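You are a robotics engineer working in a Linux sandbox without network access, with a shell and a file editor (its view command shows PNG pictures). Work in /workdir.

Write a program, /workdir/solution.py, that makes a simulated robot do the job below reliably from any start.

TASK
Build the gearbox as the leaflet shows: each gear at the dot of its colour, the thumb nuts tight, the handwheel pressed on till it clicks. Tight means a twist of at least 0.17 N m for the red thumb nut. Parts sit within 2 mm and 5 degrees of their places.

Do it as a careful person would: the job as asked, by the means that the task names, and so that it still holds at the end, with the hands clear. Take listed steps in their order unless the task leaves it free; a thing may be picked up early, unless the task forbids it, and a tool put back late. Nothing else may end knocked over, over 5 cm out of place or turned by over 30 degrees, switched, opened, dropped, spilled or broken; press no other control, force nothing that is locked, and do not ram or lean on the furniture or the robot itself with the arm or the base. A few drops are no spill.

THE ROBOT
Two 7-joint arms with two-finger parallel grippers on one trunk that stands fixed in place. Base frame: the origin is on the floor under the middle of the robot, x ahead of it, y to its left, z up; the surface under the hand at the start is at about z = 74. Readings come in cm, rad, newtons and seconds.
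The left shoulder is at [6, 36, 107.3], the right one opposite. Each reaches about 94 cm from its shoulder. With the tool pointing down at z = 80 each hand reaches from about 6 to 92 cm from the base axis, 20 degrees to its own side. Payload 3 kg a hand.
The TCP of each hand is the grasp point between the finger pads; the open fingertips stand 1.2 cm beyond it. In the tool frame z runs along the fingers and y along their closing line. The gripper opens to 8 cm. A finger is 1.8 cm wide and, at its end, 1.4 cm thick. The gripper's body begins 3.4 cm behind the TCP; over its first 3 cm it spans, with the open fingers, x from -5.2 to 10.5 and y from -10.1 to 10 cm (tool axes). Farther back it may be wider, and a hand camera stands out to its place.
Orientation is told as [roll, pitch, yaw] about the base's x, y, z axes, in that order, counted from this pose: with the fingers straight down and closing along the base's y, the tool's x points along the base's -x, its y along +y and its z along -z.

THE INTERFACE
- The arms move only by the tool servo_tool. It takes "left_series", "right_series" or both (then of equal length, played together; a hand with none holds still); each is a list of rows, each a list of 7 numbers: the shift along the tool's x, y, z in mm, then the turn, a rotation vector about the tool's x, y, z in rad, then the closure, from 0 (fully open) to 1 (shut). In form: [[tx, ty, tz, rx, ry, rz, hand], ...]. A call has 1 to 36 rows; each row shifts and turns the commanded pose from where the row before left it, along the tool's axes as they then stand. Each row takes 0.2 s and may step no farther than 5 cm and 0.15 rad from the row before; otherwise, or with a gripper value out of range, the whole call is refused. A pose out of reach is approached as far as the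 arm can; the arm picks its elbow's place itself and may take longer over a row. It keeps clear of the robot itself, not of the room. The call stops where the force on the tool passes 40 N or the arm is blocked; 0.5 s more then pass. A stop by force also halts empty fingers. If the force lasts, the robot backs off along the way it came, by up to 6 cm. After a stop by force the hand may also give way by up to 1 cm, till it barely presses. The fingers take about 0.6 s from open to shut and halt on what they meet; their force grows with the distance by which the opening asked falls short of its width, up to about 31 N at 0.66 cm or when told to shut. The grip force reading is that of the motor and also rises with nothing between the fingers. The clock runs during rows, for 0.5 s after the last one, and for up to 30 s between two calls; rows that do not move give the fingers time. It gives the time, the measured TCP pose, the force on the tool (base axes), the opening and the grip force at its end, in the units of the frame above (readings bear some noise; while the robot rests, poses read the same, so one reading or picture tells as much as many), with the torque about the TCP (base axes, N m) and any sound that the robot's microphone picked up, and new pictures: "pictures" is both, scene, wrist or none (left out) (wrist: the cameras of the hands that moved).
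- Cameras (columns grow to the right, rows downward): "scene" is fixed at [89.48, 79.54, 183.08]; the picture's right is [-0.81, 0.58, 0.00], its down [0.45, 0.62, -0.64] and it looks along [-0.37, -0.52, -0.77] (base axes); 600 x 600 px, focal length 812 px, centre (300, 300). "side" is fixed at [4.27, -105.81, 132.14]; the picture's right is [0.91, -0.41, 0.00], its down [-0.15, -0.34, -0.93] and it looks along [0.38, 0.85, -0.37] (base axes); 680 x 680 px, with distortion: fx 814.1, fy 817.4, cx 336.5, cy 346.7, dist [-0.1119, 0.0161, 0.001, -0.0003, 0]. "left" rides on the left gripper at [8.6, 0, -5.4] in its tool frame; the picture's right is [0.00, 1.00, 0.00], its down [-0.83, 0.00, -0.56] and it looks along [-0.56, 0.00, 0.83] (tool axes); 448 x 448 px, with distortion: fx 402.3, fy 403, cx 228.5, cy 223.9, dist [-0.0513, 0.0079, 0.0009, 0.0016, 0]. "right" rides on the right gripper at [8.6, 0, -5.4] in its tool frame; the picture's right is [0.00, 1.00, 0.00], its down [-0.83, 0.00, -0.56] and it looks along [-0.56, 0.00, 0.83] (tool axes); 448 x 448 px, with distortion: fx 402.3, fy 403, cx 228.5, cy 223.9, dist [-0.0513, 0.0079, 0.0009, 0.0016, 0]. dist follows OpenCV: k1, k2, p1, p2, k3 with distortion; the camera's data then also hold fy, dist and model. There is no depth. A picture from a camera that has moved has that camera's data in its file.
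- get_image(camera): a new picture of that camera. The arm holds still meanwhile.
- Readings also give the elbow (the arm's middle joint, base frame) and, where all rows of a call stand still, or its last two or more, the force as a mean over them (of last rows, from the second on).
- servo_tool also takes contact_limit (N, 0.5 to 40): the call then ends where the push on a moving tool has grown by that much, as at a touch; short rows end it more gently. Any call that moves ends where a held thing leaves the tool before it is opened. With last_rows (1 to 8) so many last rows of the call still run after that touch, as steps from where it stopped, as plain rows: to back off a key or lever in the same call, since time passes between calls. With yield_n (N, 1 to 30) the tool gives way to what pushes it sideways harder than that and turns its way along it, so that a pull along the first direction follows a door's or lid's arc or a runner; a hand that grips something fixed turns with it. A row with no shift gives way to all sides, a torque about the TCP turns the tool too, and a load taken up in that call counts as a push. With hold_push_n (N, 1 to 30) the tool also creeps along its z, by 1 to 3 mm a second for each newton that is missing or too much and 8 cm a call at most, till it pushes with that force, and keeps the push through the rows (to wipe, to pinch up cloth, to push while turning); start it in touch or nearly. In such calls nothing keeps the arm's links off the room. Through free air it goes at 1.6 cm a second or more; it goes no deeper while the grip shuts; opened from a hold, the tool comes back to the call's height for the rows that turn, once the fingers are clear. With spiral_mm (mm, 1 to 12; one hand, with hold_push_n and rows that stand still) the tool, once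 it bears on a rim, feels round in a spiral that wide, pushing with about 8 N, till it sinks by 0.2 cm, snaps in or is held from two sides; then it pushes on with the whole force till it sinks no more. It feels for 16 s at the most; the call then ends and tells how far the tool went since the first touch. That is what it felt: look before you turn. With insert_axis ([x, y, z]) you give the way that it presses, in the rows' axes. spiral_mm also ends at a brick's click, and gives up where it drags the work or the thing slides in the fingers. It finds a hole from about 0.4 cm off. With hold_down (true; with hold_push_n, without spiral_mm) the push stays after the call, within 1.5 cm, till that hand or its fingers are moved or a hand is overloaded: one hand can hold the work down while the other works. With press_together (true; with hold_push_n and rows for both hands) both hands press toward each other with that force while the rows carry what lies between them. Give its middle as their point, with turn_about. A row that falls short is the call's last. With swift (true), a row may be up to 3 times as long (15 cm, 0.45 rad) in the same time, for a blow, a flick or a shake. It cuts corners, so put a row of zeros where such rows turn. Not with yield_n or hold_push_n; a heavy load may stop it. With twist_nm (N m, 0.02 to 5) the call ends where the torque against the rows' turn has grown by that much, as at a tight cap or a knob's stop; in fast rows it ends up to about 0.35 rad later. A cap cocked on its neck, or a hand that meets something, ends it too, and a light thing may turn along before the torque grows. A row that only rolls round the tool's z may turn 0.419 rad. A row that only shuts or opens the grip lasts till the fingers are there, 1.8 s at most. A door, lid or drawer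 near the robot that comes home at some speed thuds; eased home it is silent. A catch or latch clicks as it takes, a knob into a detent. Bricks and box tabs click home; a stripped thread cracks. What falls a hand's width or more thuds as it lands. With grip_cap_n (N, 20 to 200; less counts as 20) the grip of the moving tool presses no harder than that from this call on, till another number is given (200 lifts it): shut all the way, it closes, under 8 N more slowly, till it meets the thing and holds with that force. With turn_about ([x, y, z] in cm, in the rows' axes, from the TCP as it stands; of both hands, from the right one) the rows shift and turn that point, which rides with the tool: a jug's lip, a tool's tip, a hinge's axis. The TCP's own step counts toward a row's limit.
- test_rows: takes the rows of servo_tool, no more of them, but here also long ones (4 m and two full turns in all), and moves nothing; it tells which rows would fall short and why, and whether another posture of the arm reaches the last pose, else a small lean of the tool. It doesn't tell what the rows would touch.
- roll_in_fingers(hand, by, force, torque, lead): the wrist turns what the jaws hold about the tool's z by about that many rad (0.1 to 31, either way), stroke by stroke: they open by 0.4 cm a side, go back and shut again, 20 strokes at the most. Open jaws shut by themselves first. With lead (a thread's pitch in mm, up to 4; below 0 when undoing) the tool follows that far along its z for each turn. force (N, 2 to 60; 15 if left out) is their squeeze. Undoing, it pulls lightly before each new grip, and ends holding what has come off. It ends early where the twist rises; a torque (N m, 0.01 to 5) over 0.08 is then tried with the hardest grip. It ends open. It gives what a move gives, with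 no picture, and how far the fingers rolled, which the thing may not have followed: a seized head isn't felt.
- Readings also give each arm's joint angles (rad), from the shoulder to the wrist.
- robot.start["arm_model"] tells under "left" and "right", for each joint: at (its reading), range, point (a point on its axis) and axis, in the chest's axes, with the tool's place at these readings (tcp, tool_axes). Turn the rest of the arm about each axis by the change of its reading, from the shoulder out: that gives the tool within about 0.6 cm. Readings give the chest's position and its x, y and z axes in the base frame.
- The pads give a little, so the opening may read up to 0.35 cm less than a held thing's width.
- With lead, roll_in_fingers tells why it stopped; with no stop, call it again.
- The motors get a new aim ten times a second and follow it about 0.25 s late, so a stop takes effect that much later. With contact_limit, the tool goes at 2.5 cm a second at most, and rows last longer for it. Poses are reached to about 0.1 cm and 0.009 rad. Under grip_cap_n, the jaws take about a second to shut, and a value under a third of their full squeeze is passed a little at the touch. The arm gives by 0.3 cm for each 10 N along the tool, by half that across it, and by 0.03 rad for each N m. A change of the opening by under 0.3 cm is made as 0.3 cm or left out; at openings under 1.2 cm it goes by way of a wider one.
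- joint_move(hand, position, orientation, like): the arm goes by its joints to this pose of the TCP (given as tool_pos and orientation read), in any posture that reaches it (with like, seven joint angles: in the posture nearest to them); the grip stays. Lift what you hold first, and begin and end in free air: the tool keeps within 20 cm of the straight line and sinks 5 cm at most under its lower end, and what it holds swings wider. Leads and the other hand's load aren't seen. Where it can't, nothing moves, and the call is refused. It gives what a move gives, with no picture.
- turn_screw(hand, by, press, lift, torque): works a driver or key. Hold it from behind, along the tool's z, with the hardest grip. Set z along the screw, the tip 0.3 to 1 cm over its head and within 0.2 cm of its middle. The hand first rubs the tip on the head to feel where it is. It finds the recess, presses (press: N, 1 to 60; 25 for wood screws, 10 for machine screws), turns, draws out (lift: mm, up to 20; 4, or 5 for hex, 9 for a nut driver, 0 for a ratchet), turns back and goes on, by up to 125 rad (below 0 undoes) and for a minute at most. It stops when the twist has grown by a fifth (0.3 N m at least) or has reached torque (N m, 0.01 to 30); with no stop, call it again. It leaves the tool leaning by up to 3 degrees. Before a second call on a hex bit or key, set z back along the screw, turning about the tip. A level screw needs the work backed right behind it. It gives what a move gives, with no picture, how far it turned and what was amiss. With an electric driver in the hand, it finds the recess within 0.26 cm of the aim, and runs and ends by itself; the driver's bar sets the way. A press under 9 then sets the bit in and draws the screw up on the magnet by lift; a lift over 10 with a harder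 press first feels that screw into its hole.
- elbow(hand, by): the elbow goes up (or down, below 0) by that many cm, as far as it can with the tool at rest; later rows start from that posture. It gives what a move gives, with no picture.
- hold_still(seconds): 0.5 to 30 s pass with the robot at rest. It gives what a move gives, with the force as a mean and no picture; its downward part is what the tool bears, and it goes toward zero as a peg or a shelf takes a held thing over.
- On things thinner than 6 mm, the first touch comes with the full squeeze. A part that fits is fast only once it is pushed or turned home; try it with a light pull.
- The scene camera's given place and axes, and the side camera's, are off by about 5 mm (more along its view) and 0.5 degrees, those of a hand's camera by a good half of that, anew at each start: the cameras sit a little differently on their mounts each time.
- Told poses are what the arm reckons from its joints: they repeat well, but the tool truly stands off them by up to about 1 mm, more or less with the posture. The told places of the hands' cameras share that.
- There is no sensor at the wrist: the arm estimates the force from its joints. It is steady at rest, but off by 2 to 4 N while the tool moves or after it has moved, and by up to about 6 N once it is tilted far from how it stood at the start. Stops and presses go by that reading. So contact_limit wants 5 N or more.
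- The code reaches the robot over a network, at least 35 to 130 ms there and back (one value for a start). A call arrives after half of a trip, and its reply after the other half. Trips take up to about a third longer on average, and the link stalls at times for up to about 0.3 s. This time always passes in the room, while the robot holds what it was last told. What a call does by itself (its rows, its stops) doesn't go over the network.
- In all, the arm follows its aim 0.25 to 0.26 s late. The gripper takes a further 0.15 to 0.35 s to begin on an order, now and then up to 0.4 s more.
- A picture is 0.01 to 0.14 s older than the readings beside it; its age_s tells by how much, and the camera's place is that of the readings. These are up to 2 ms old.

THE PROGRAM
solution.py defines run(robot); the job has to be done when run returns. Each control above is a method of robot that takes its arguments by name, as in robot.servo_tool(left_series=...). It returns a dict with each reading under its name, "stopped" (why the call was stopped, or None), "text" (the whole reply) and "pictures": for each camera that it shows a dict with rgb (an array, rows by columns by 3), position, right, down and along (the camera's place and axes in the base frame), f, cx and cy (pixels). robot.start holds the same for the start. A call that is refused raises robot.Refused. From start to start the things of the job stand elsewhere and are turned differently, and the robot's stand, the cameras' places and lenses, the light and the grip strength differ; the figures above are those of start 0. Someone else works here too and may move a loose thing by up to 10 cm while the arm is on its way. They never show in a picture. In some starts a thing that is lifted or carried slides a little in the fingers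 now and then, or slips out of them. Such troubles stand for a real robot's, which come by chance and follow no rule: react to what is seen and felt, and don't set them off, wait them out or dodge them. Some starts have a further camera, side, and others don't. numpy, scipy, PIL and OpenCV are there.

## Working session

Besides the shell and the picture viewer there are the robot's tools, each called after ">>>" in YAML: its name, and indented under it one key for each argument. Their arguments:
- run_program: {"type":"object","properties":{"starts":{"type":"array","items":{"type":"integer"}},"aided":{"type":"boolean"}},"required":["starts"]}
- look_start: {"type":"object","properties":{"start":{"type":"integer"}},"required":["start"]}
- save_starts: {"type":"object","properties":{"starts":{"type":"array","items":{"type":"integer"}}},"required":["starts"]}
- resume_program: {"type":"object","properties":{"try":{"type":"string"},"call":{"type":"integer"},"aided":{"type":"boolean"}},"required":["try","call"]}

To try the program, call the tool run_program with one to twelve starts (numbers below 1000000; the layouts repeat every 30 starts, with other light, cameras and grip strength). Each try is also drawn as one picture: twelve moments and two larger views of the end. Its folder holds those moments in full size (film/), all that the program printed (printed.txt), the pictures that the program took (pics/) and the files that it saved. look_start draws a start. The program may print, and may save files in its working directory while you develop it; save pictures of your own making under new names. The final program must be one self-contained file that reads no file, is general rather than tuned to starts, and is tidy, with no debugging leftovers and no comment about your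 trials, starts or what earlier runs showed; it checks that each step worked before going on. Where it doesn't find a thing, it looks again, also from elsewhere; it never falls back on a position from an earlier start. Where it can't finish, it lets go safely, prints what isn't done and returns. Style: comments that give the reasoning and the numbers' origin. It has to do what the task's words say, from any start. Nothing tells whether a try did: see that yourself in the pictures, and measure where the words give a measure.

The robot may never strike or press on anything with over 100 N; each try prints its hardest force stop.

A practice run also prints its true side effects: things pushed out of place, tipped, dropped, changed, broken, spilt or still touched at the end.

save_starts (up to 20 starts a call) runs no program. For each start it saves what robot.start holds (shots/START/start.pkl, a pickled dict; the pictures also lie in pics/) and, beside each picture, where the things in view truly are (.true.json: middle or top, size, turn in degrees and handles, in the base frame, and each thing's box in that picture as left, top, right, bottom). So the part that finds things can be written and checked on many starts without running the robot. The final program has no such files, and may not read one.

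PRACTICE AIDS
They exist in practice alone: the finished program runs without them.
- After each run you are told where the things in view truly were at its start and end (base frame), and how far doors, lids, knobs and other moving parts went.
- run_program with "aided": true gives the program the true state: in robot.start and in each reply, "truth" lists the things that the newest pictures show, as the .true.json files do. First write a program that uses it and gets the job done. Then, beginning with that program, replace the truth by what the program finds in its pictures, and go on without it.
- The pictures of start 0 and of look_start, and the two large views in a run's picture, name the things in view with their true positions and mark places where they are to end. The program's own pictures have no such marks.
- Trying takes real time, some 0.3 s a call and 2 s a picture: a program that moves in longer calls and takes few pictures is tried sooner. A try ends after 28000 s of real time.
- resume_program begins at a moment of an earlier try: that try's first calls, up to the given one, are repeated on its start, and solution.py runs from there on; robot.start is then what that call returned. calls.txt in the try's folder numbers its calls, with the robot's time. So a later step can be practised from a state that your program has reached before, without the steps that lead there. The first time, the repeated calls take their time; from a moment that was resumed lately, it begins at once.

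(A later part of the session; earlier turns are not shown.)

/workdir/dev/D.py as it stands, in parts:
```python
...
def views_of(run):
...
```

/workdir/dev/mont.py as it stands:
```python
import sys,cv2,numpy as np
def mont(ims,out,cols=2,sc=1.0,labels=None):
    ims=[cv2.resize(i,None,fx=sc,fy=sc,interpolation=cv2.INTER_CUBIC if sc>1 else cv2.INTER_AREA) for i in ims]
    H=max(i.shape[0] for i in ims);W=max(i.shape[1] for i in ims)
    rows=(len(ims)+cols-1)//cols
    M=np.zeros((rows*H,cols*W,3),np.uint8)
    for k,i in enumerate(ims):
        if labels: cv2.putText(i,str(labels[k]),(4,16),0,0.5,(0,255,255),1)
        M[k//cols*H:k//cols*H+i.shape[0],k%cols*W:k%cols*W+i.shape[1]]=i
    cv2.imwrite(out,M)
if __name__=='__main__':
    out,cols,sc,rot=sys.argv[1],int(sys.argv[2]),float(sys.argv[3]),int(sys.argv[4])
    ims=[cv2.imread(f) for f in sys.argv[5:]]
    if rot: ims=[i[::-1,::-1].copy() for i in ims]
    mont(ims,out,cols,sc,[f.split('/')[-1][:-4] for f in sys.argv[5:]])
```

```bash
cd /workdir && cat src/60_job.py
```

```text
# ---------------------------------------------------------------- the job

PRESS = 29  # N; push fits take up to about 25, and a call is stopped at 40
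FIRM = 18  # N; as hard as a part can be pushed without sliding in the jaws
LEAD = 1.0  # mm, the studs' thread: six turns take a nut down by 0.6 cm
TWIST = 0.25  # N m; half as much again as the task asks, since the reading is rough
TRIES = 6  # for each part


class Fitter(Hands):
    """Puts the parts into their seats, one after the other."""

    def __init__(self, robot):
        super().__init__(robot)
        self.open_seats = list(SEATS)

    def build(self):
        self.survey()
        while self.open_seats:
            self.fill(self.open_seats[0])
            del self.open_seats[0]

    def fill(self, seat):
        for attempt in range(TRIES):
            try:
                if attempt:
                    self.empty_hands()
                    self.take_stock()
                # A bearing that won't be pressed into the base lies on the rim: it is lifted off.
                arm, thing = self.fetch(seat, anew=seat in SEATS[:3] and attempt % 3 == 2)
                if arm.load:
                    self.insert(arm, seat)
                self.secure(arm, thing, seat)
                self.check(arm, thing, seat)
                return
            except Trouble as trouble:
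                print(f"Trying again: {trouble}.")
        raise Trouble(f"the {seat.kind.name} did not go in")

    def seat_pose(self, seat):
        return self.base.pose @ pose(seat.place)

    # ------------------------------------------------------------ getting a part

    def loose(self, kind):
        return [thing for thing in self.things if thing.kind is kind and not thing.fitted]

    def on_base(self, thing):
        return np.all(np.abs(apply(inverse(self.base.pose), thing.middle)[:2]) < FLANGE.max(0))

    def search(self, kind):
        """Looks for a missing part: closely round the gearbox, then all over from elsewhere."""
        arm = min(self.arms, key=lambda arm: norm(arm.pivots[0] - self.base.middle))
        way = arm.bearing_to(self.base.middle)
        self.add_parts(kind, [self.view(arm, self.base.middle, way + rad(aside), rad(58), 28)
                              for aside in (-75, -30, 30, 75)])
        for shift in ((8, 9), (-7, -9), (16, 0)):
            if not self.loose(kind):
                self.add_parts(kind, self.sweep(shift))
        if not self.loose(kind):
            raise Trouble(f"no {kind.name} is to be seen")

    def choose(self, seat):
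        """The part and the hand that serve a seat best. Parts on the base are in the way."""
        if not self.loose(seat.kind):
            self.search(seat.kind)
        foot = self.seat_pose(seat)[:3, 3]
        parts = self.loose(seat.kind)
        parts = [part for part in parts if self.on_base(part)] or parts

        def guess(pair):  # a cheap first order: how far the arm is stretched or folded
            return (pair[0] is not self.working) * 8 + sum(
                abs(norm((point - pair[0].pivots[0])[:2]) - 52) for point in (pair[1].middle, foot))

        best = (np.inf, None, None)
        for arm, part in sorted(product(self.arms, parts), key=guess):
            best = min(best, (self.grasping(arm, part, seat)[0], arm, part), key=lambda b: b[0])
            if best[0] < 6:
                break
        if best[1] is None:
            return min(product(self.arms, parts), key=guess)
        return best[1:]

    def entered(self, thing, seat):
        """Tells if a part stands in the mouth of a seat, as when it left the fingers early."""
        off = thing.pose[:3, 3] - self.seat_pose(seat)[:3, 3]
        return norm(off[:2]) < 0.6 and off[2] < seat.entry + 0.1 and lean_of(thing.pose) < rad(12)

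    def fetch(self, seat, anew):
        """Gives a hand and a part that it holds fit for the seat, or that is there already."""
        seen = set()
        for _ in range(12):
            arm, thing = self.choose(seat)
            if (arm, thing) not in seen:
                views = self.inspect(arm, thing)
                if self.on_base(thing):  # it might be a fitted one, if the base has been moved
                    self.track_gearbox(arm, views)
            if self.entered(thing, seat) and not anew:
                return arm, thing
            cost, grasp = self.grasping(arm, thing, seat)
            if cost > DETOUR and (arm, thing) not in seen:  # the close look may change the choice
                seen.add((arm, thing))
                continue
            if grasp is None:
                raise Trouble(f"there is no room to grasp the {seat.kind.name}")
            self.pick(arm, thing, grasp)
            if self.placing(arm, arm.grasp, seat)[1] is not None:
                return arm, thing
            self.set_down(arm)
            seen.clear()
        raise Trouble(f"the {seat.kind.name} can't be brought upright into a hand")

    # ------------------------------------------------------------ putting it in

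    def aligned(self, arm, seat):
        """The tool's pose nearest to the present one with the held part in its seat."""
        yaw = heading(straightened(arm.tool @ arm.grasp, np.zeros(3))[:, 0])
        if seat.kind is PLATE:
            yaw -= wrap(yaw - heading(self.base.pose[:, 0]), np.pi)
        return upright(self.seat_pose(seat)[:3, 3], yaw) @ inverse(arm.grasp)

    def shaft_lean(self, seat, view):
        """How far the tip of the shaft that a bearing or the wheel goes on stands off its axis."""
        if seat.kind not in (BEARING, WHEEL) or seat.place[2] < PLATE_Z:
            return np.zeros(3)
        gear_kind = next(kind for kind in GEARS if POCKETS[kind.colour] == seat.place[:2])
        tip, straight = tip_of(gear_kind), self.base.pose @ pose([*seat.place[:2], GEAR_Z])
        T = fit(tip, straight, [view], [0.2, 0.2, 0, 0, 0, 0], (10, 6, 4, 2, 2))
        return (T - straight)[:3, 3] * (match(tip, T, [view]) > 0.3)

    @staticmethod
    def touch_down(arm, goal):
        """Goes down till something bears; slowly, as steel on steel makes a sharp knock."""
        arm.move(raised(goal, -0.2), step=0.25, contact_limit=TOUCH)

    def sink(self, arm, goal, near, force=10, spirals=(2.5, 4)):
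        """Lowers the part till it bears, and feels round for the hole if that is too early."""
        kind = arm.load.kind

        def high():
            if arm.opening < kind.width / 2:
                raise Trouble(f"the {kind.name} has slipped out of the fingers")
            return arm.tool[2, 3] - goal[2, 3] > near

        self.touch_down(arm, goal)
        if high():
            arm.push(force)
        for width in spirals:
            if high():
                arm.feel_round(force, width)
        return not high()

    def sight_seat(self, arm, seat, tool):
        """Brings the part over its seat and measures both. Gives the picture."""
        hover = raised(tool, self.hover(seat))
        self.travel(arm, hover)
        view = self.look(arm)
        self.regard(arm, view)
        if seat.kind is PLATE:  # it hides the whole base, so the camera has to look past it
            cloud = self.cloud(tool[:3, 3])
            arm.move(max((hover @ pose(EY * step) for step in (6, -6)),
                         key=lambda T: (self.room(arm, T, cloud), -T[0, 3])))
            view = self.look(arm)
            arm.move(hover)
        view = view.past(seat.kind.shape, view.tool @ arm.grasp)
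        self.track_gearbox(arm, [view])
        return view

    def lower(self, arm, seat):
        """One try at taking the held part down into its seat; tells if it got there."""
        kind = seat.kind
        _, tool, rise = self.placing(arm, arm.grasp, seat)
        if tool is None:
            raise Trouble(f"the {kind.name} has tipped in the fingers")
        lean = self.shaft_lean(seat, self.sight_seat(arm, seat, tool))
        goal = self.aligned(arm, seat)
        over = pose(lean) @ raised(goal, seat.entry + 0.35)
        if kind in (YELLOW, PINION):
            # Teeth that come in from the side turn the other gear into mesh; from above
            # they would land on it. They overlap at 0.75 cm, the foot still over its bearing.
            aside = pose(self.base.pose[:3, 0] * 0.55)
            arm.move(aside @ over, aside @ raised(goal, 0.75), contact_limit=TOUCH)
            over = raised(goal, 0.75)
            arm.move(over, step=0.15)
        elif arm.move(over, contact_limit=TOUCH + 2):
            return False
        self.settle(arm, over)
        if kind is BEARING and seat.entry > POCKET_DEPTH:
            # First onto the shaft, which may lean; then with the shaft over the pocket.
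            if not self.sink(arm, pose(lean) @ raised(goal, seat.entry - 0.3), 0.13, 10, (2,)):
                return False
            arm.move(raised(goal, arm.tool[2, 3] - goal[2, 3]), step=0.15)
            for force in (10, FIRM, FIRM):
                if arm.tool[2, 3] - goal[2, 3] > 0.2:
                    arm.push(force, goal[:3, 3])
            return True  # it binds on the shaft, so there is no taking it off again
        # Bearings and nuts stop in the mouth of their seats, too little under the rim to
        # tell; feeling round there would only drag the loose base along.
        return self.sink(arm, raised(goal, rise), seat.home, FIRM if kind is WHEEL else 10,
                         () if kind in (BEARING, NUT) else (2.5, 4))

    def insert(self, arm, seat):
        for _ in range(3):
            if self.lower(arm, seat):
                return
            self.lift(arm, self.hover(seat))
        raise Trouble(f"the {seat.kind.name} won't go down into its seat")

    # ------------------------------------------------------------ making it fast

    def secure(self, arm, thing, seat):
        """Screws or presses a part home if it needs that, and leaves the hand over it."""
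        if seat.kind is NUT:
            self.screw(arm, thing, seat)
        if arm.load:
            self.ease(arm)
            self.let_go(arm, seat.kind)
        if seat.kind in (BEARING, WHEEL):
            self.press(arm, thing, seat)

    @staticmethod
    def ease(arm):
        """Takes a push off gently, so that the hand doesn't spring aside."""
        if arm.reading("wrist_force")[2] > 7:
            arm.push(3, rows=5)

    def press(self, arm, thing, seat):
        """Pushes a bearing or the wheel home with the fingertips, astride its shaft."""
        view = self.look(arm)
        self.track_gearbox(arm, [view])
        # Only the pinion's shaft stands up between the fingers.
        lean = self.shaft_lean(seat, view) * (seat.kind is BEARING and seat.entry > 1.5)
        top = self.seat_pose(seat)[:3, 3] + UP * (0.7 if seat.kind is BEARING else 1.25)
        yaw = heading(-arm.tool[:, 0])
        # The wheel's pin has to stand in the gap between the fingers.
        yaws = (heading(thing.pose[:, 0]) + np.array([0, np.pi]) if seat.kind is WHEEL
                else yaw + rad(np.arange(0, 360, 15)))
        cloud = self.cloud(top, [thing])
        cloud = cloud[norm((cloud - top)[:, :2], axis=1) > 0.7]
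        goals = [pose(top + UP * 1.2, tool_axes(way)) for way in yaws]
        goal = min(goals, key=lambda T: abs(wrap(heading(-T[:, 0]) - yaw)) + (
            self.strain(arm, raised(T, 0.3), 1.2, cloud) if self.reaches(arm, T) else np.inf))
        arm.set_jaws(1.2)
        if abs(wrap(heading(-goal[:, 0]) - yaw)) > 0.3 or norm((arm.tool - goal)[:2, 3]) > 2:
            self.travel(arm, raised(goal, HOVER))
        over = pose(lean) @ raised(goal, seat.entry + 0.4)
        arm.move(over, contact_limit=TOUCH + 2)
        self.settle(arm, over)
        self.touch_down(arm, pose(lean) @ goal)
        if norm(lean) > 0.15:
            arm.push(10, goal[:3, 3])
        arm.push(PRESS, rows=9)
        for width in (1.5, 3):
            if arm.tool[2, 3] - goal[2, 3] > 0.22:  # on the rim: the pads drag it round
                self.ease(arm)
                arm.feel_round(PRESS, width)
        LOG('PRESSED', seat.kind.name, arm.tool[:3, 3] - goal[:3, 3], self.link.heard)
        self.ease(arm)
        self.back_off(arm, raised(goal, HOVER + 2))
        arm.set_jaws(seat.kind.width + JAW_ROOM + 1)

    def screw(self, arm, thing, seat):
        """Runs a nut down its stud till the twist has risen."""
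        if not arm.load:
            grasp = self.grasping(arm, thing, seat)[1]
            if grasp is None:
                raise Trouble("there is no room to grasp the nut on its stud")
            self.grip(arm, thing, grasp)
        # The robot's own long strokes swing the hand far round; short calls keep it near.
        cloud, start = self.cloud(arm.tool[:3, 3]), arm.tool
        roomy = all(clearance(raised(start, -0.6) @ upright([0, 0, 0], spin), 0, cloud)[1] > 0.8
                    for spin in rad(np.arange(0, 360, 15)))
        by = 25 if roomy else STROKE
        for _ in range(int(75 / by)):  # twice the thread's length
            if self.link.call("roll_in_fingers", hand=arm.name, by=by, lead=LEAD,
                              torque=TWIST)["stopped"]:
                break
        else:
            self.let_go(arm, NUT)
            raise Trouble("a nut keeps turning")
        if "torque asked for" not in self.link.readings["stopped"]:
            stopped = self.link.readings["stopped"]
            self.let_go(arm, NUT)
            raise Trouble(f"turning a nut: {stopped}")

    def check(self, arm, thing, seat):
        """Looks from two sides whether a part is in its seat, and if so books it as fitted."""
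        kind, foot = seat.kind, self.seat_pose(seat)[:3, 3]
        thing.pose = upright(foot, heading(thing.pose[:, 0]))
        views = [self.look(arm)]
        way = heading(-arm.tool[:, 0])
        way -= np.sign(wrap(way - arm.bearing_to(foot))) * rad(55)
        views.append(self.view(arm, thing.middle, way, rad(52), 20 + kind.shape.radius, thing))
        self.track_gearbox(arm, views)
        there = upright(self.seat_pose(seat)[:3, 3], heading(thing.pose[:, 0]))
        spread = [0.2, 0.2, 0.3, 0.03, 0.03, 0.2]
        T = polish(kind, fit(kind.shape, there, views, spread, (10, 6, 4)), views, spread)
        off = apply(T, kind.shape.middle) - apply(there, kind.shape.middle)
        LOG('SITS', kind.name, off, np.degrees(lean_of(T)).round(1), round(overlap(kind.shape, T, views), 2), round(match(kind.shape, T, views, 1.5), 2))
        thing.pose = T
        if not (match(kind.shape, T, views, 1.5) > 0.3 and norm(off[:2]) < 0.3
                and abs(off[2]) < 0.24 and lean_of(T) < rad(7)):
            raise Trouble(f"the {kind.name} is not in its seat")
        thing.pose, thing.fitted = self.seat_pose(seat) if kind is PLATE else there, True

    # ------------------------------------------------------------ clearing up

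    def empty_hands(self):
        """Sets down what a hand still holds."""
        for arm in self.arms:
            if arm.load:
                arm.set_jaws(0)
                if arm.opening < arm.load.kind.width / 2:
                    arm.load = None
                else:
                    self.lift(arm, max(0.0, CRUISE - arm.tool[2, 3]))
                    self.set_down(arm)

    def withdraw(self):
        """Leaves the hands empty and clear of the work."""
        for step in (self.empty_hands, lambda: self.working and self.park(self.working)):
            try:
                step()
            except (Trouble, self.link.robot.Refused) as trouble:
                print(f"While clearing up: {trouble}.")


def run(robot):
    fitter = Fitter(robot)
    try:
        fitter.build()
    except (Trouble, robot.Refused) as trouble:
        print(f"Giving up: {trouble}.")
    fitter.withdraw()
    missing = ", ".join(seat.kind.name for seat in fitter.open_seats)
    print(f"Not fitted: {missing}." if missing else "The gearbox is built.")
```

```bash
cd /workdir && cat dev/hooks.py dev/build.py dev/x_all.py dev/D.py dev/sub.py dev/lg dev/calls dev/show.py; ls dev runs | head -120
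```

```text
# ---- development hooks
import pickle as _pk, time as _tm, os as _os, traceback as _tb, sys as _sys
np.set_printoptions(precision=3,suppress=True,linewidth=200)
_N=[0]; _B=[None]; _LOG=open('log.txt','w',buffering=1); _VIEWS=open('views.pkl','wb')
def LOG(*a): print(f'[{_N[0]}]',*a,file=_LOG)
_call=Link.call
def _logged(self,control,**a):
    try: r=_call(self,control,**a)
    except Exception as e: LOG('  REFUSED',control,e); raise
    _N[0]+=1; h=a.get('hand') or ('left' if 'left_series' in a else 'right')
    extra=' | '.join(l for l in r['text'].split('\n') if not l.startswith(('left_','right_','chest','time_s')) and 'joints allow' not in l and 'stops so far' not in l and l.strip())
    opt={k:v for k,v in a.items() if 'series' not in k and k not in('hand','position','orientation','like')}
    LOG('   ',control[:5],h[0],len(a.get(h+'_series',[])),opt or '','t',r['time_s'],'p',r[h+'_tool_pos'],r[h+'_orientation'],'F',r[h+'_wrist_force'],'T',r[h+'_ft_torque'],'w',r[h+'_grip_width'],r[h+'_grasp_force'],extra[:400])
    return r
Link.call=_logged
_look=Arm.look
def _looked(self):
    v=_look(self); _N[0]+=1; v.n=_N[0]; f=_sys._getframe(2); tag=f.f_code.co_name+'<'+f.f_back.f_code.co_name
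    LOG('    look',self.name,tag)
    _pk.dump(dict(n=_N[0],tag=tag,hand=self.name,rgb=v.rgb,focal=v.focal,centre=v.centre,lens=v.lens,tool=v.tool,opening=v.opening,mount=self.eye.mount,wood=self.eye.wood,load=self.load and self.load.kind.name,grasp=self.grasp,base=_B[0] and _B[0].base and _B[0].base.pose),_VIEWS); _VIEWS.flush()
    return v
Arm.look=_looked
def _thing(t): return dict(kind=KINDS.index(t.kind) if t.kind else None,shape=None if t.kind else ([BASE,LEAFLET]+RACKS).index(t.shape),**{k:v for k,v in vars(t).items() if k not in('kind','shape')})
def SAVE(b,name):
    st=dict(n=_N[0],things=[_thing(t) for t in b.things],plan=vars(b.plan),working=b.working and b.working.name,
      arms=[dict(mount=a.eye.mount,wood=a.eye.wood,closure=a.closure,level=a.level,load=b.things.index(a.load) if a.load else None,grasp=a.grasp,model={k:getattr(a,k) for k in('first_joints','limits','pivots','axes','first_tool')}) for a in b.arms])
    if name!='survey': st['plan']=None
    _pk.dump(st,open(f'state_{name}.pkl','wb')); LOG('SAVED',name)
def RESTORE(cls,robot,path):
    st=_pk.load(open(path,'rb')); b=_B[0]=cls.__new__(cls); b.link=Link(robot); b.things=[]; _N[0]=st['n']
    for d in st['things']:
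        k=KINDS[d['kind']] if d['kind'] is not None else None
        t=Thing(k.shape if k else ([BASE,LEAFLET]+RACKS)[d['shape']],d['pose'],k); vars(t).update({a:v for a,v in d.items() if a not in('kind','shape')}); b.things.append(t)
    b.base=b.things[0]; b.leaflet=b.things[1]; b.plan=Plan.__new__(Plan)
    vars(b.plan).update(st['plan'] or _pk.load(open(_os.path.dirname(path)+'/state_survey.pkl','rb'))['plan']); b.arms=[]
    if st['plan'] or True: _os.path.exists('state_survey.pkl') or _os.symlink(_os.path.realpath(_os.path.dirname(path)+'/state_survey.pkl'),'state_survey.pkl')
    for name,d in zip(('left','right'),st['arms']):
        a=Arm.__new__(Arm); a.link,a.name,a.side=b.link,name,1 if name=='left' else -1; vars(a).update(d['model']); a.eye=Eye.__new__(Eye); a.eye.mount,a.eye.wood=d['mount'],d['wood']
        a.level=d.get('level',73.93); a.closure,a.grasp,a.load=d['closure'],d['grasp'],None if d['load'] is None else b.things[d['load']]; b.arms.append(a)
    b.open_seats=SEATS[int(path.split('_')[-1][:-4])+1:] if path.split('_')[-1][:-4].isdigit() else list(SEATS)
    b.working=next((a for a in b.arms if a.name==st['working']),None)
    return b
def LIST(b):
    for t in b.things: LOG('THING',t.kind.name if t.kind else 'fixed',t.middle,'lean %.0f yaw %.0f'%(np.degrees(lean_of(t.pose)),np.degrees(heading(t.pose[:,0]))))

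def _wrap(cls,name,after):
    f=getattr(cls,name)
    def g(self,*a,**k):
        _B[0]=self; pre=dict(base=self.base and self.base.pose,grasp=[x.grasp for x in self.arms],t=_tm.process_time()); r=f(self,*a,**k); after(self,pre,r,*a,**k); return r
    setattr(cls,name,g)
def _deg(T): return np.degrees(turn_of(T[:3,:3])).round(1)
def _r(x): return np.round(x,2)
_wrap(Fitter,'survey',lambda b,p,r:(LIST(b),LOG('LEVELS',[a.level for a in b.arms],'leaflet',b.leaflet and _r((inverse(b.base.pose)@b.leaflet.pose)[:3,3])),SAVE(b,'survey')))
_wrap(Fitter,'take_stock',lambda b,p,r:LOG('STOCK',[(k.name,len(b.loose(k))) for k in KINDS],_r(b.base.pose[:3,3]-p['base'][:3,3])))
_wrap(Fitter,'fill',lambda b,p,r,s:(LOG('FILLED',SEATS.index(s),s.kind.name,'cpu %.0f'%(_tm.process_time()-p['t'])),SAVE(b,str(SEATS.index(s)))))
_wrap(Fitter,'inspect',lambda b,p,r,a,t:LOG('INSPECT',a.name,t.kind.name,_r(t.middle),'lean %.0f'%np.degrees(lean_of(t.pose))))
_wrap(Fitter,'pick',lambda b,p,r,a,t,g:LOG('PICKED',a.name,t.kind.name,'pitch %.0f'%np.degrees(tilt_of(g)),_r(apply(g,UP*t.kind.hold)),a.opening))
_wrap(Fitter,'set_down',lambda b,p,r,a:LOG('SETDOWN',a.name,_r(a.tool[:3,3]),'lean %.0f'%np.degrees(lean_of(a.tool@a.grasp))))
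_wrap(Fitter,'regard',lambda b,p,r,a,v:LOG('REGARD',_r(apply(a.grasp,UP*a.load.kind.hold)),'by',_r(apply(a.grasp,UP*a.load.kind.hold)-apply(p['grasp'][b.arms.index(a)],UP*a.load.kind.hold)),_deg(a.grasp@inverse(p['grasp'][b.arms.index(a)])),'like %.2f'%likeness(a.load.kind,v.tool@a.grasp,[v])))
_wrap(Fitter,'track_gearbox',lambda b,p,r,a,v:LOG('TRACK',_r(b.base.pose[:3,3]-p['base'][:3,3]),_deg(b.base.pose@inverse(p['base']))[2]))
_wrap(Fitter,'shaft_lean',lambda b,p,r,s,v:r.any() and LOG('LEAN',_r(r)))
_wrap(Fitter,'sink',lambda b,p,r,a,g,*n:LOG('SINK',a.load.kind.name,r,_r(a.tool[:3,3]-g[:3,3])))
_print=print
def print(*a,**k):
    _print(*a,**k)
    if 'file' not in k: LOG('PRINT',*a)
# python dev/build.py [experiment file]  -> solution.py ; without argument: the final program
import sys,glob
s=''.join(open(f).read() for f in sorted(glob.glob('/workdir/src/*.py')))
if len(sys.argv)>1: s+='\n'+open('/workdir/dev/hooks.py').read()+'\n'+''.join(open(f).read() for f in sys.argv[1:])
open('/workdir/solution.py','w').write(s)

# dataset helpers: exec this
import sys,pickle,glob,time,json; sys.path.insert(0,'dev')
for _f in sorted(glob.glob('src/*.py')): exec(compile(open(_f).read(),_f,'exec'))
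from mont import mont
np.set_printoptions(precision=3,suppress=True,linewidth=170); LOG=print
NOM=pose([8.6,0,-5.4],np.array([[0,1,0],[-0.8274,0,-0.5616],[-0.5616,0,0.8274]]).T)
def load(path):
    L=pickle.load(open(path+'/log.pkl','rb')); eyes={}; V=[]; T=None
    for v in L:
        if v['tag']=='truth': T=v['T']; continue
        tool=pose(v['p'],v['R'])
        if v['hand'] not in eyes: eyes[v['hand']]=Eye(v['pic'],tool); eyes[v['hand']].mount=NOM.copy()
        w=View(eyes[v['hand']],v['pic'],tool,v['w']); w.tag=v['tag']; w.hand=v['hand']; V.append(w)
    for h,e in eyes.items():
        c=np.concatenate([chroma_of(w.rgb)[:330:4,::4].reshape(-1,2) for w in V if w.hand==h])
        c=c[norm(c-WOOD,axis=1)<0.2]; e.wood=np.median(c,0)
    return V,eyes,T
def overlay(view,items,crop=None,sc=3,pad=14):
    P=[view.outline(s,T,c)[0] for s,T in items for c in s.prisms]; P=np.concatenate(P)
    if crop is None and len(P): crop=np.r_[np.maximum(P.min(0)-pad,0),np.minimum(P.max(0)+pad,448)].astype(int)
    if crop is None: crop=(0,0,448,448)
    x0,y0,x1,y1=crop; im=view.rgb[y0:y1,x0:x1,::-1]
    if sc>10: sc=sc/max(im.shape[:2])
    im=cv2.resize(im,None,fx=sc,fy=sc,interpolation=cv2.INTER_CUBIC)
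    for p in P: cv2.circle(im,tuple(np.round(((p-[x0,y0]+0.5)*sc-0.5)*16).astype(int)),12,(255,0,255),-1,cv2.LINE_AA,4)
    return im
def plane(view,T,ra,rb,s=80,grid=0.5,gain=1.2):
    A,B=np.meshgrid(np.arange(ra[0],ra[1],1/s),np.arange(rb[1],rb[0],-1/s))
    uv=view.project(apply(T,np.stack([A,B,0*A],-1))).astype(np.float32)
    im=cv2.remap(view.rgb[:,:,::-1],uv[...,0],uv[...,1],cv2.INTER_CUBIC); im=np.clip(im*gain,0,255).astype(np.uint8)
    if grid:
        for x in np.arange(np.ceil(ra[0]/grid)*grid,ra[1],grid):
            for y in np.arange(np.ceil(rb[0]/grid)*grid,rb[1],grid):
                u,v=int(round((x-ra[0])*s)),int(round((rb[1]-y)*s)); whole=abs(x-round(x))+abs(y-round(y))<1e-6
                cv2.drawMarker(im,(u,v),(255,255,0) if whole else (0,0,0),cv2.MARKER_CROSS,7 if whole else 3)
                if whole and abs(x-np.ceil(ra[0]))<1e-6: cv2.putText(im,'%g'%y,(2,v-3),0,0.4,(255,255,255))
                if whole and abs(y-np.ceil(rb[0]))<1e-6: cv2.putText(im,'%g'%x,(u+2,im.shape[0]-4),0,0.4,(255,255,255))
    return im
def side(view,c,ra,rb,**k):
    d=unit((np.array(c)-view.camera[:3,3])*[1,1,0]); a=np.cross(d,UP); return plane(view,pose(c,np.c_[a,UP,np.cross(a,UP)]),ra,rb,**k)
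def resid(shape,T,views,reach=2):
    out=[]
    for v,c in product(views,shape.prisms):
        p,n,_=v.outline(shape,T,c)
        if len(p)>=4:
            o,f=v.edges(c,p,n,reach); out.append(o[f])
    o=np.concatenate(out); return np.round([np.median(o),1.48*np.median(abs(o-np.median(o)))],2)
DOTS=Shape(*[(c,1.9,1.9,circle(0.45,24,(x,3.6))) for c,x in (('blue',-3.85),('yellow',0),('orange',3.85))])
def calib(V,eyes,T0):
    out={}
    for h in eyes:
        W=[v for v in V if v.hand==h and v.tag=='cal']
        if W: out[h]=fit(DOTS,T0,W,[1,1,1,0,0,0.1],reaches=(16,12,8,5,3,2,2),mount_spread=[.3,.3,.3,.01,.01,.01])
    return out
def tune(make,par,jobs,spread,step=0.04,rounds=3,slack=0.7):
    """jobs: list of [T,views]"""
    def score(par,refit=False):
        s=make(**par); tot=0
        for j in jobs:
            T=fit(s,j[0],j[1],spread,reaches=(3,2,2) if refit else (2,))
            if refit: j[0]=T
            tot+=match(s,T,j[1],slack)
        return tot/len(jobs)
    for r in range(rounds):
        best=score(par,True)
        for k in par:
            for sg in (1,-1):
                moved=False
                while True:
                    p=dict(par); p[k]=round(p[k]+sg*step,3); s=score(p)
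                    if s>best+1e-4: best,par,moved=s,p,True
                    else: break
                if moved: break
        step/=2; print(round(best,3),par)
    return par
def load0(path):
    V,e,_=load(path); M=pickle.load(open('v/mount0.pkl','rb'))
    for h in e: e[h].mount=M[h]
    return V
def load7(s):
    V,e,T=load(f'runs/007_start{s}'); b=[t for t in T if t['name']=='gearbox base'][0]
    best=None
    for flip in (0,180):
        T0=upright(b['centre'][:2]+[74],rad(b['yaw']+flip)); m=match(DOTS,T0,[v for v in V if v.tag=='cal'][:3],5)
        if best is None or m>best[0]: best=m,T0
    return V,e,T,calib(V,e,best[1])
def truth(T,name): return [t for t in T if t['name']==name]
def views_of(run):
    out=[]; f=open(f'runs/{run}/views.pkl','rb')
    while True:
        try: d=pickle.load(f)
        except EOFError: break
        e=Eye.__new__(Eye); e.mount,e.wood=d['mount'],d['wood']
        v=View(e,dict(rgb=d['rgb'],f=d['focal'][0],fy=d['focal'][1],cx=d['centre'][0],cy=d['centre'][1],dist=d['lens']),d['tool'],d['opening'])
        v.n,v.tag,v.hand,v.load,v.grasp=d['n'],d['tag'],d['hand'],d['load'],d['grasp']; v.base=d.get('base'); out.append(v)
    return out
def state_of(run,name):
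    st=pickle.load(open(f'runs/{run}/state_{name}.pkl','rb')); L=[]
    for d in st['things']:
        k=KINDS[d['kind']] if d['kind'] is not None else None
        t=Thing(k.shape if k else ([BASE,LEAFLET]+RACKS)[d['shape']],d['pose'],k); vars(t).update({a:v for a,v in d.items() if a not in('kind','shape')}); L.append(t)
    return L
def sub(path, old, new, count=1):
    path='/workdir/src/'+path; s=open(path).read(); assert s.count(old)>=1, (path, old[:60])
    open(path,'w').write(s.replace(old,new) if count==0 else s.replace(old,new,count))
def between(path, first, last, new):
    path='/workdir/src/'+path; s=open(path).read(); a=s.index(first); b=s.index(last,a+1) if last else len(s)
    open(path,'w').write(s[:a]+new+s[b:])
#!/bin/bash
# dev/lg run [pattern] : summary lines of a log
grep -vE "^\[[0-9]+\]  |SAVED|THING" /workdir/runs/$1/log.txt | grep -E "${2:-.}" | cut -c1-170
#!/bin/bash
# dev/calls run from to
awk -v a=$2 -v b=$3 '{n=substr($1,2)+0; if(n>=a&&n<=b) print}' /workdir/runs/$1/log.txt | grep -v SAVED | sed -E "s/'insert_axis': \[[^]]*\],? ?//; s/ T \[[^]]*\]//; s/ +/ /g; s/contact_limit/cl/; s/hold_push_n/hp/; s/stopped in row ([0-9]+) \([a-z ]*\):/STOP\1/; s/the force on the tool changed by as much as was asked.*/touch/" | cut -c1-${4:-190}
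# python dev/show.py run cols scale n1 n2 ...  -> v/a.png ; no numbers: list
exec(open('dev/D.py').read())
V=views_of(sys.argv[1])
if len(sys.argv)==2: print([(v.n,v.tag) for v in V])
else:
    W=[v for v in V if str(v.n) in sys.argv[4:]]
    mont([v.rgb[:,:,::-1].copy() for v in W],'v/a.png',int(sys.argv[2]),float(sys.argv[3]),[f'{v.n} {v.tag}' for v in W])
dev:
D.py
build.py
cal0.py
calls
hooks.py
lg
lib0.py
lib1.py
meas.py
mont.py
show.py
sub.py
t.py
x1.py
x2.py
x3.py
x4.py
x5.py
x6.py
x_all.py
x_survey.py

runs:
003_start0
004_start0
005_start0
006_start0
007_start11
007_start12
007_start16
007_start17
007_start2
007_start20
007_start22
007_start23
007_start26
007_start27
007_start3
007_start6
008_start0
008_start2
009_start0
010_start0
011_start0
012_start0
013_start0
014_start0
015_start0
016_start0
016_start1
016_start5
016_start9
017_start0
017_start1
017_start13
017_start4
017_start5
017_start9
018_start0
018_start13
018_start5
018_start9
```

View /workdir/start0/pics/000_scene.png

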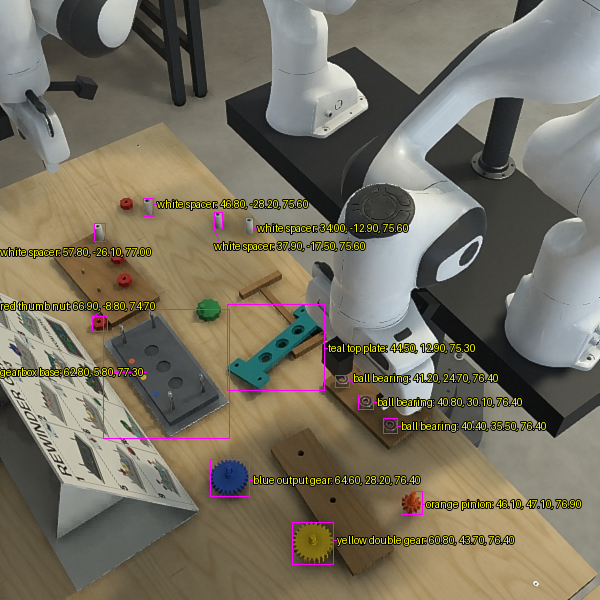

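```bash
cd /workdir && dev/lg 018_start0 'PRINT|STOCK|INSPECT.*nut|FILLED 1[3-9]' | tail -22; echo; dev/lg 018_start5 'PRINT|STOCK|INSPECT.*nut|FILLED 1[3-9]' | tail -22; ls runs/018_start0; grep -n "look" runs/018_start0/log.txt | grep -i "inspect" | tail -4;  grep -n "look" runs/018_start5/log.txt | grep -i "inspect" | tail -4
```

```text
[624] FILLED 15 thumb nut cpu 2
[628] INSPECT right thumb nut [ 49.53 -31.96  74.56] lean 0
[672] FILLED 16 thumb nut cpu 3
[678] INSPECT right thumb nut [66.91 -8.74 74.58] lean 6
[678] PRINT Trying again: there is no room to grasp the thumb nut.
[716] STOCK [('bearing', 0), ('blue gear', 0), ('yellow gear', 0), ('orange pinion', 0), ('spacer', 0), ('top plate', 0), ('thumb nut', 1), ('handwheel', 1)] [0. 0. 0.]
[722] INSPECT right thumb nut [66.93 -8.77 74.67] lean 7
[722] PRINT Trying again: there is no room to grasp the thumb nut.
[760] STOCK [('bearing', 0), ('blue gear', 0), ('yellow gear', 0), ('orange pinion', 0), ('spacer', 0), ('top plate', 0), ('thumb nut', 1), ('handwheel', 1)] [0. 0. 0.]
[766] INSPECT right thumb nut [66.91 -8.75 74.59] lean 5
[766] PRINT Trying again: there is no room to grasp the thumb nut.
[804] STOCK [('bearing', 0), ('blue gear', 0), ('yellow gear', 0), ('orange pinion', 0), ('spacer', 0), ('top plate', 0), ('thumb nut', 1), ('handwheel', 1)] [0. 0. 0.]
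[810] INSPECT right thumb nut [66.91 -8.74 74.59] lean 6
[810] PRINT Trying again: there is no room to grasp the thumb nut.
[848] STOCK [('bearing', 0), ('blue gear', 0), ('yellow gear', 0), ('orange pinion', 0), ('spacer', 0), ('top plate', 0), ('thumb nut', 1), ('handwheel', 1)] [0. 0. 0.]
[854] INSPECT right thumb nut [66.87 -8.78 74.63] lean 0
[854] PRINT Trying again: there is no room to grasp the thumb nut.
[892] STOCK [('bearing', 0), ('blue gear', 0), ('yellow gear', 0), ('orange pinion', 0), ('spacer', 0), ('top plate', 0), ('thumb nut', 1), ('handwheel', 1)] [0. 0. 0.]
[896] INSPECT right thumb nut [66.93 -8.73 74.52] lean 0
[896] PRINT Trying again: there is no room to grasp the thumb nut.
[896] PRINT Giving up: the thumb nut did not go in.
[897] PRINT Not fitted: thumb nut, handwheel.

[586] FILLED 15 thumb nut cpu 6
[590] INSPECT right thumb nut [ 44.49 -26.13  74.79] lean 0
[610] FILLED 16 thumb nut cpu 6
[614] INSPECT right thumb nut [ 55.64 -12.87  74.77] lean 177
[614] PRINT Trying again: there is no room to grasp the thumb nut.
[652] STOCK [('bearing', 0), ('blue gear', 0), ('yellow gear', 0), ('orange pinion', 0), ('spacer', 0), ('top plate', 0), ('thumb nut', 1), ('handwheel', 1)] [0. 0. 0.]
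[656] INSPECT right thumb nut [ 55.61 -12.86  74.79] lean 177
[656] PRINT Trying again: there is no room to grasp the thumb nut.
[694] STOCK [('bearing', 0), ('blue gear', 0), ('yellow gear', 0), ('orange pinion', 0), ('spacer', 0), ('top plate', 0), ('thumb nut', 1), ('handwheel', 1)] [0. 0. 0.]
[698] INSPECT right thumb nut [ 55.62 -12.86  74.81] lean 178
[698] PRINT Trying again: there is no room to grasp the thumb nut.
[736] STOCK [('bearing', 0), ('blue gear', 0), ('yellow gear', 0), ('orange pinion', 0), ('spacer', 0), ('top plate', 0), ('thumb nut', 1), ('handwheel', 1)] [0. 0. 0.]
[740] INSPECT right thumb nut [ 55.6  -12.84  74.83] lean 177
[740] PRINT Trying again: there is no room to grasp the thumb nut.
[778] STOCK [('bearing', 0), ('blue gear', 0), ('yellow gear', 0), ('orange pinion', 0), ('spacer', 0), ('top plate', 0), ('thumb nut', 1), ('handwheel', 1)] [0. 0. 0.]
[782] INSPECT right thumb nut [ 55.61 -12.87  74.83] lean 178
[782] PRINT Trying again: there is no room to grasp the thumb nut.
[820] STOCK [('bearing', 0), ('blue gear', 0), ('yellow gear', 0), ('orange pinion', 0), ('spacer', 0), ('top plate', 0), ('thumb nut', 1), ('handwheel', 1)] [0. 0. 0.]
[824] INSPECT right thumb nut [ 55.62 -12.83  74.81] lean 177
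[824] PRINT Trying again: there is no room to grasp the thumb nut.
[824] PRINT Giving up: the thumb nut did not go in.
[825] PRINT Not fitted: thumb nut, handwheel.
calls.txt
film
film.png
log.txt
pics
printed.txt
solution.py
state_0.pkl
state_1.pkl
state_10.pkl
state_11.pkl
state_12.pkl
state_13.pkl
state_14.pkl
state_15.pkl
state_16.pkl
state_2.pkl
state_3.pkl
state_4.pkl
state_5.pkl
state_6.pkl
state_7.pkl
state_8.pkl
state_9.pkl
state_survey.pkl
views.pkl
1085:[850]     look right view<inspect
1089:[854]     look right view<inspect
1132:[894]     look right view<inspect
1134:[896]     look right view<inspect
1011:[780]     look right view<inspect
1013:[782]     look right view<inspect
1056:[822]     look right view<inspect
1058:[824]     look right view<inspect
```

```bash
cd /workdir && python - <<'E'
exec(open('dev/D.py').read())
A=[v for v in views_of('018_start0') if v.n in(850,854,896)]+[v for v in views_of('018_start5') if v.n in(780,782,824)]
mont([v.rgb[:,:,::-1].copy() for v in A],'v/a.png',3,1.0,[str(v.n) for v in A])
E
```

```text
(no output)
```

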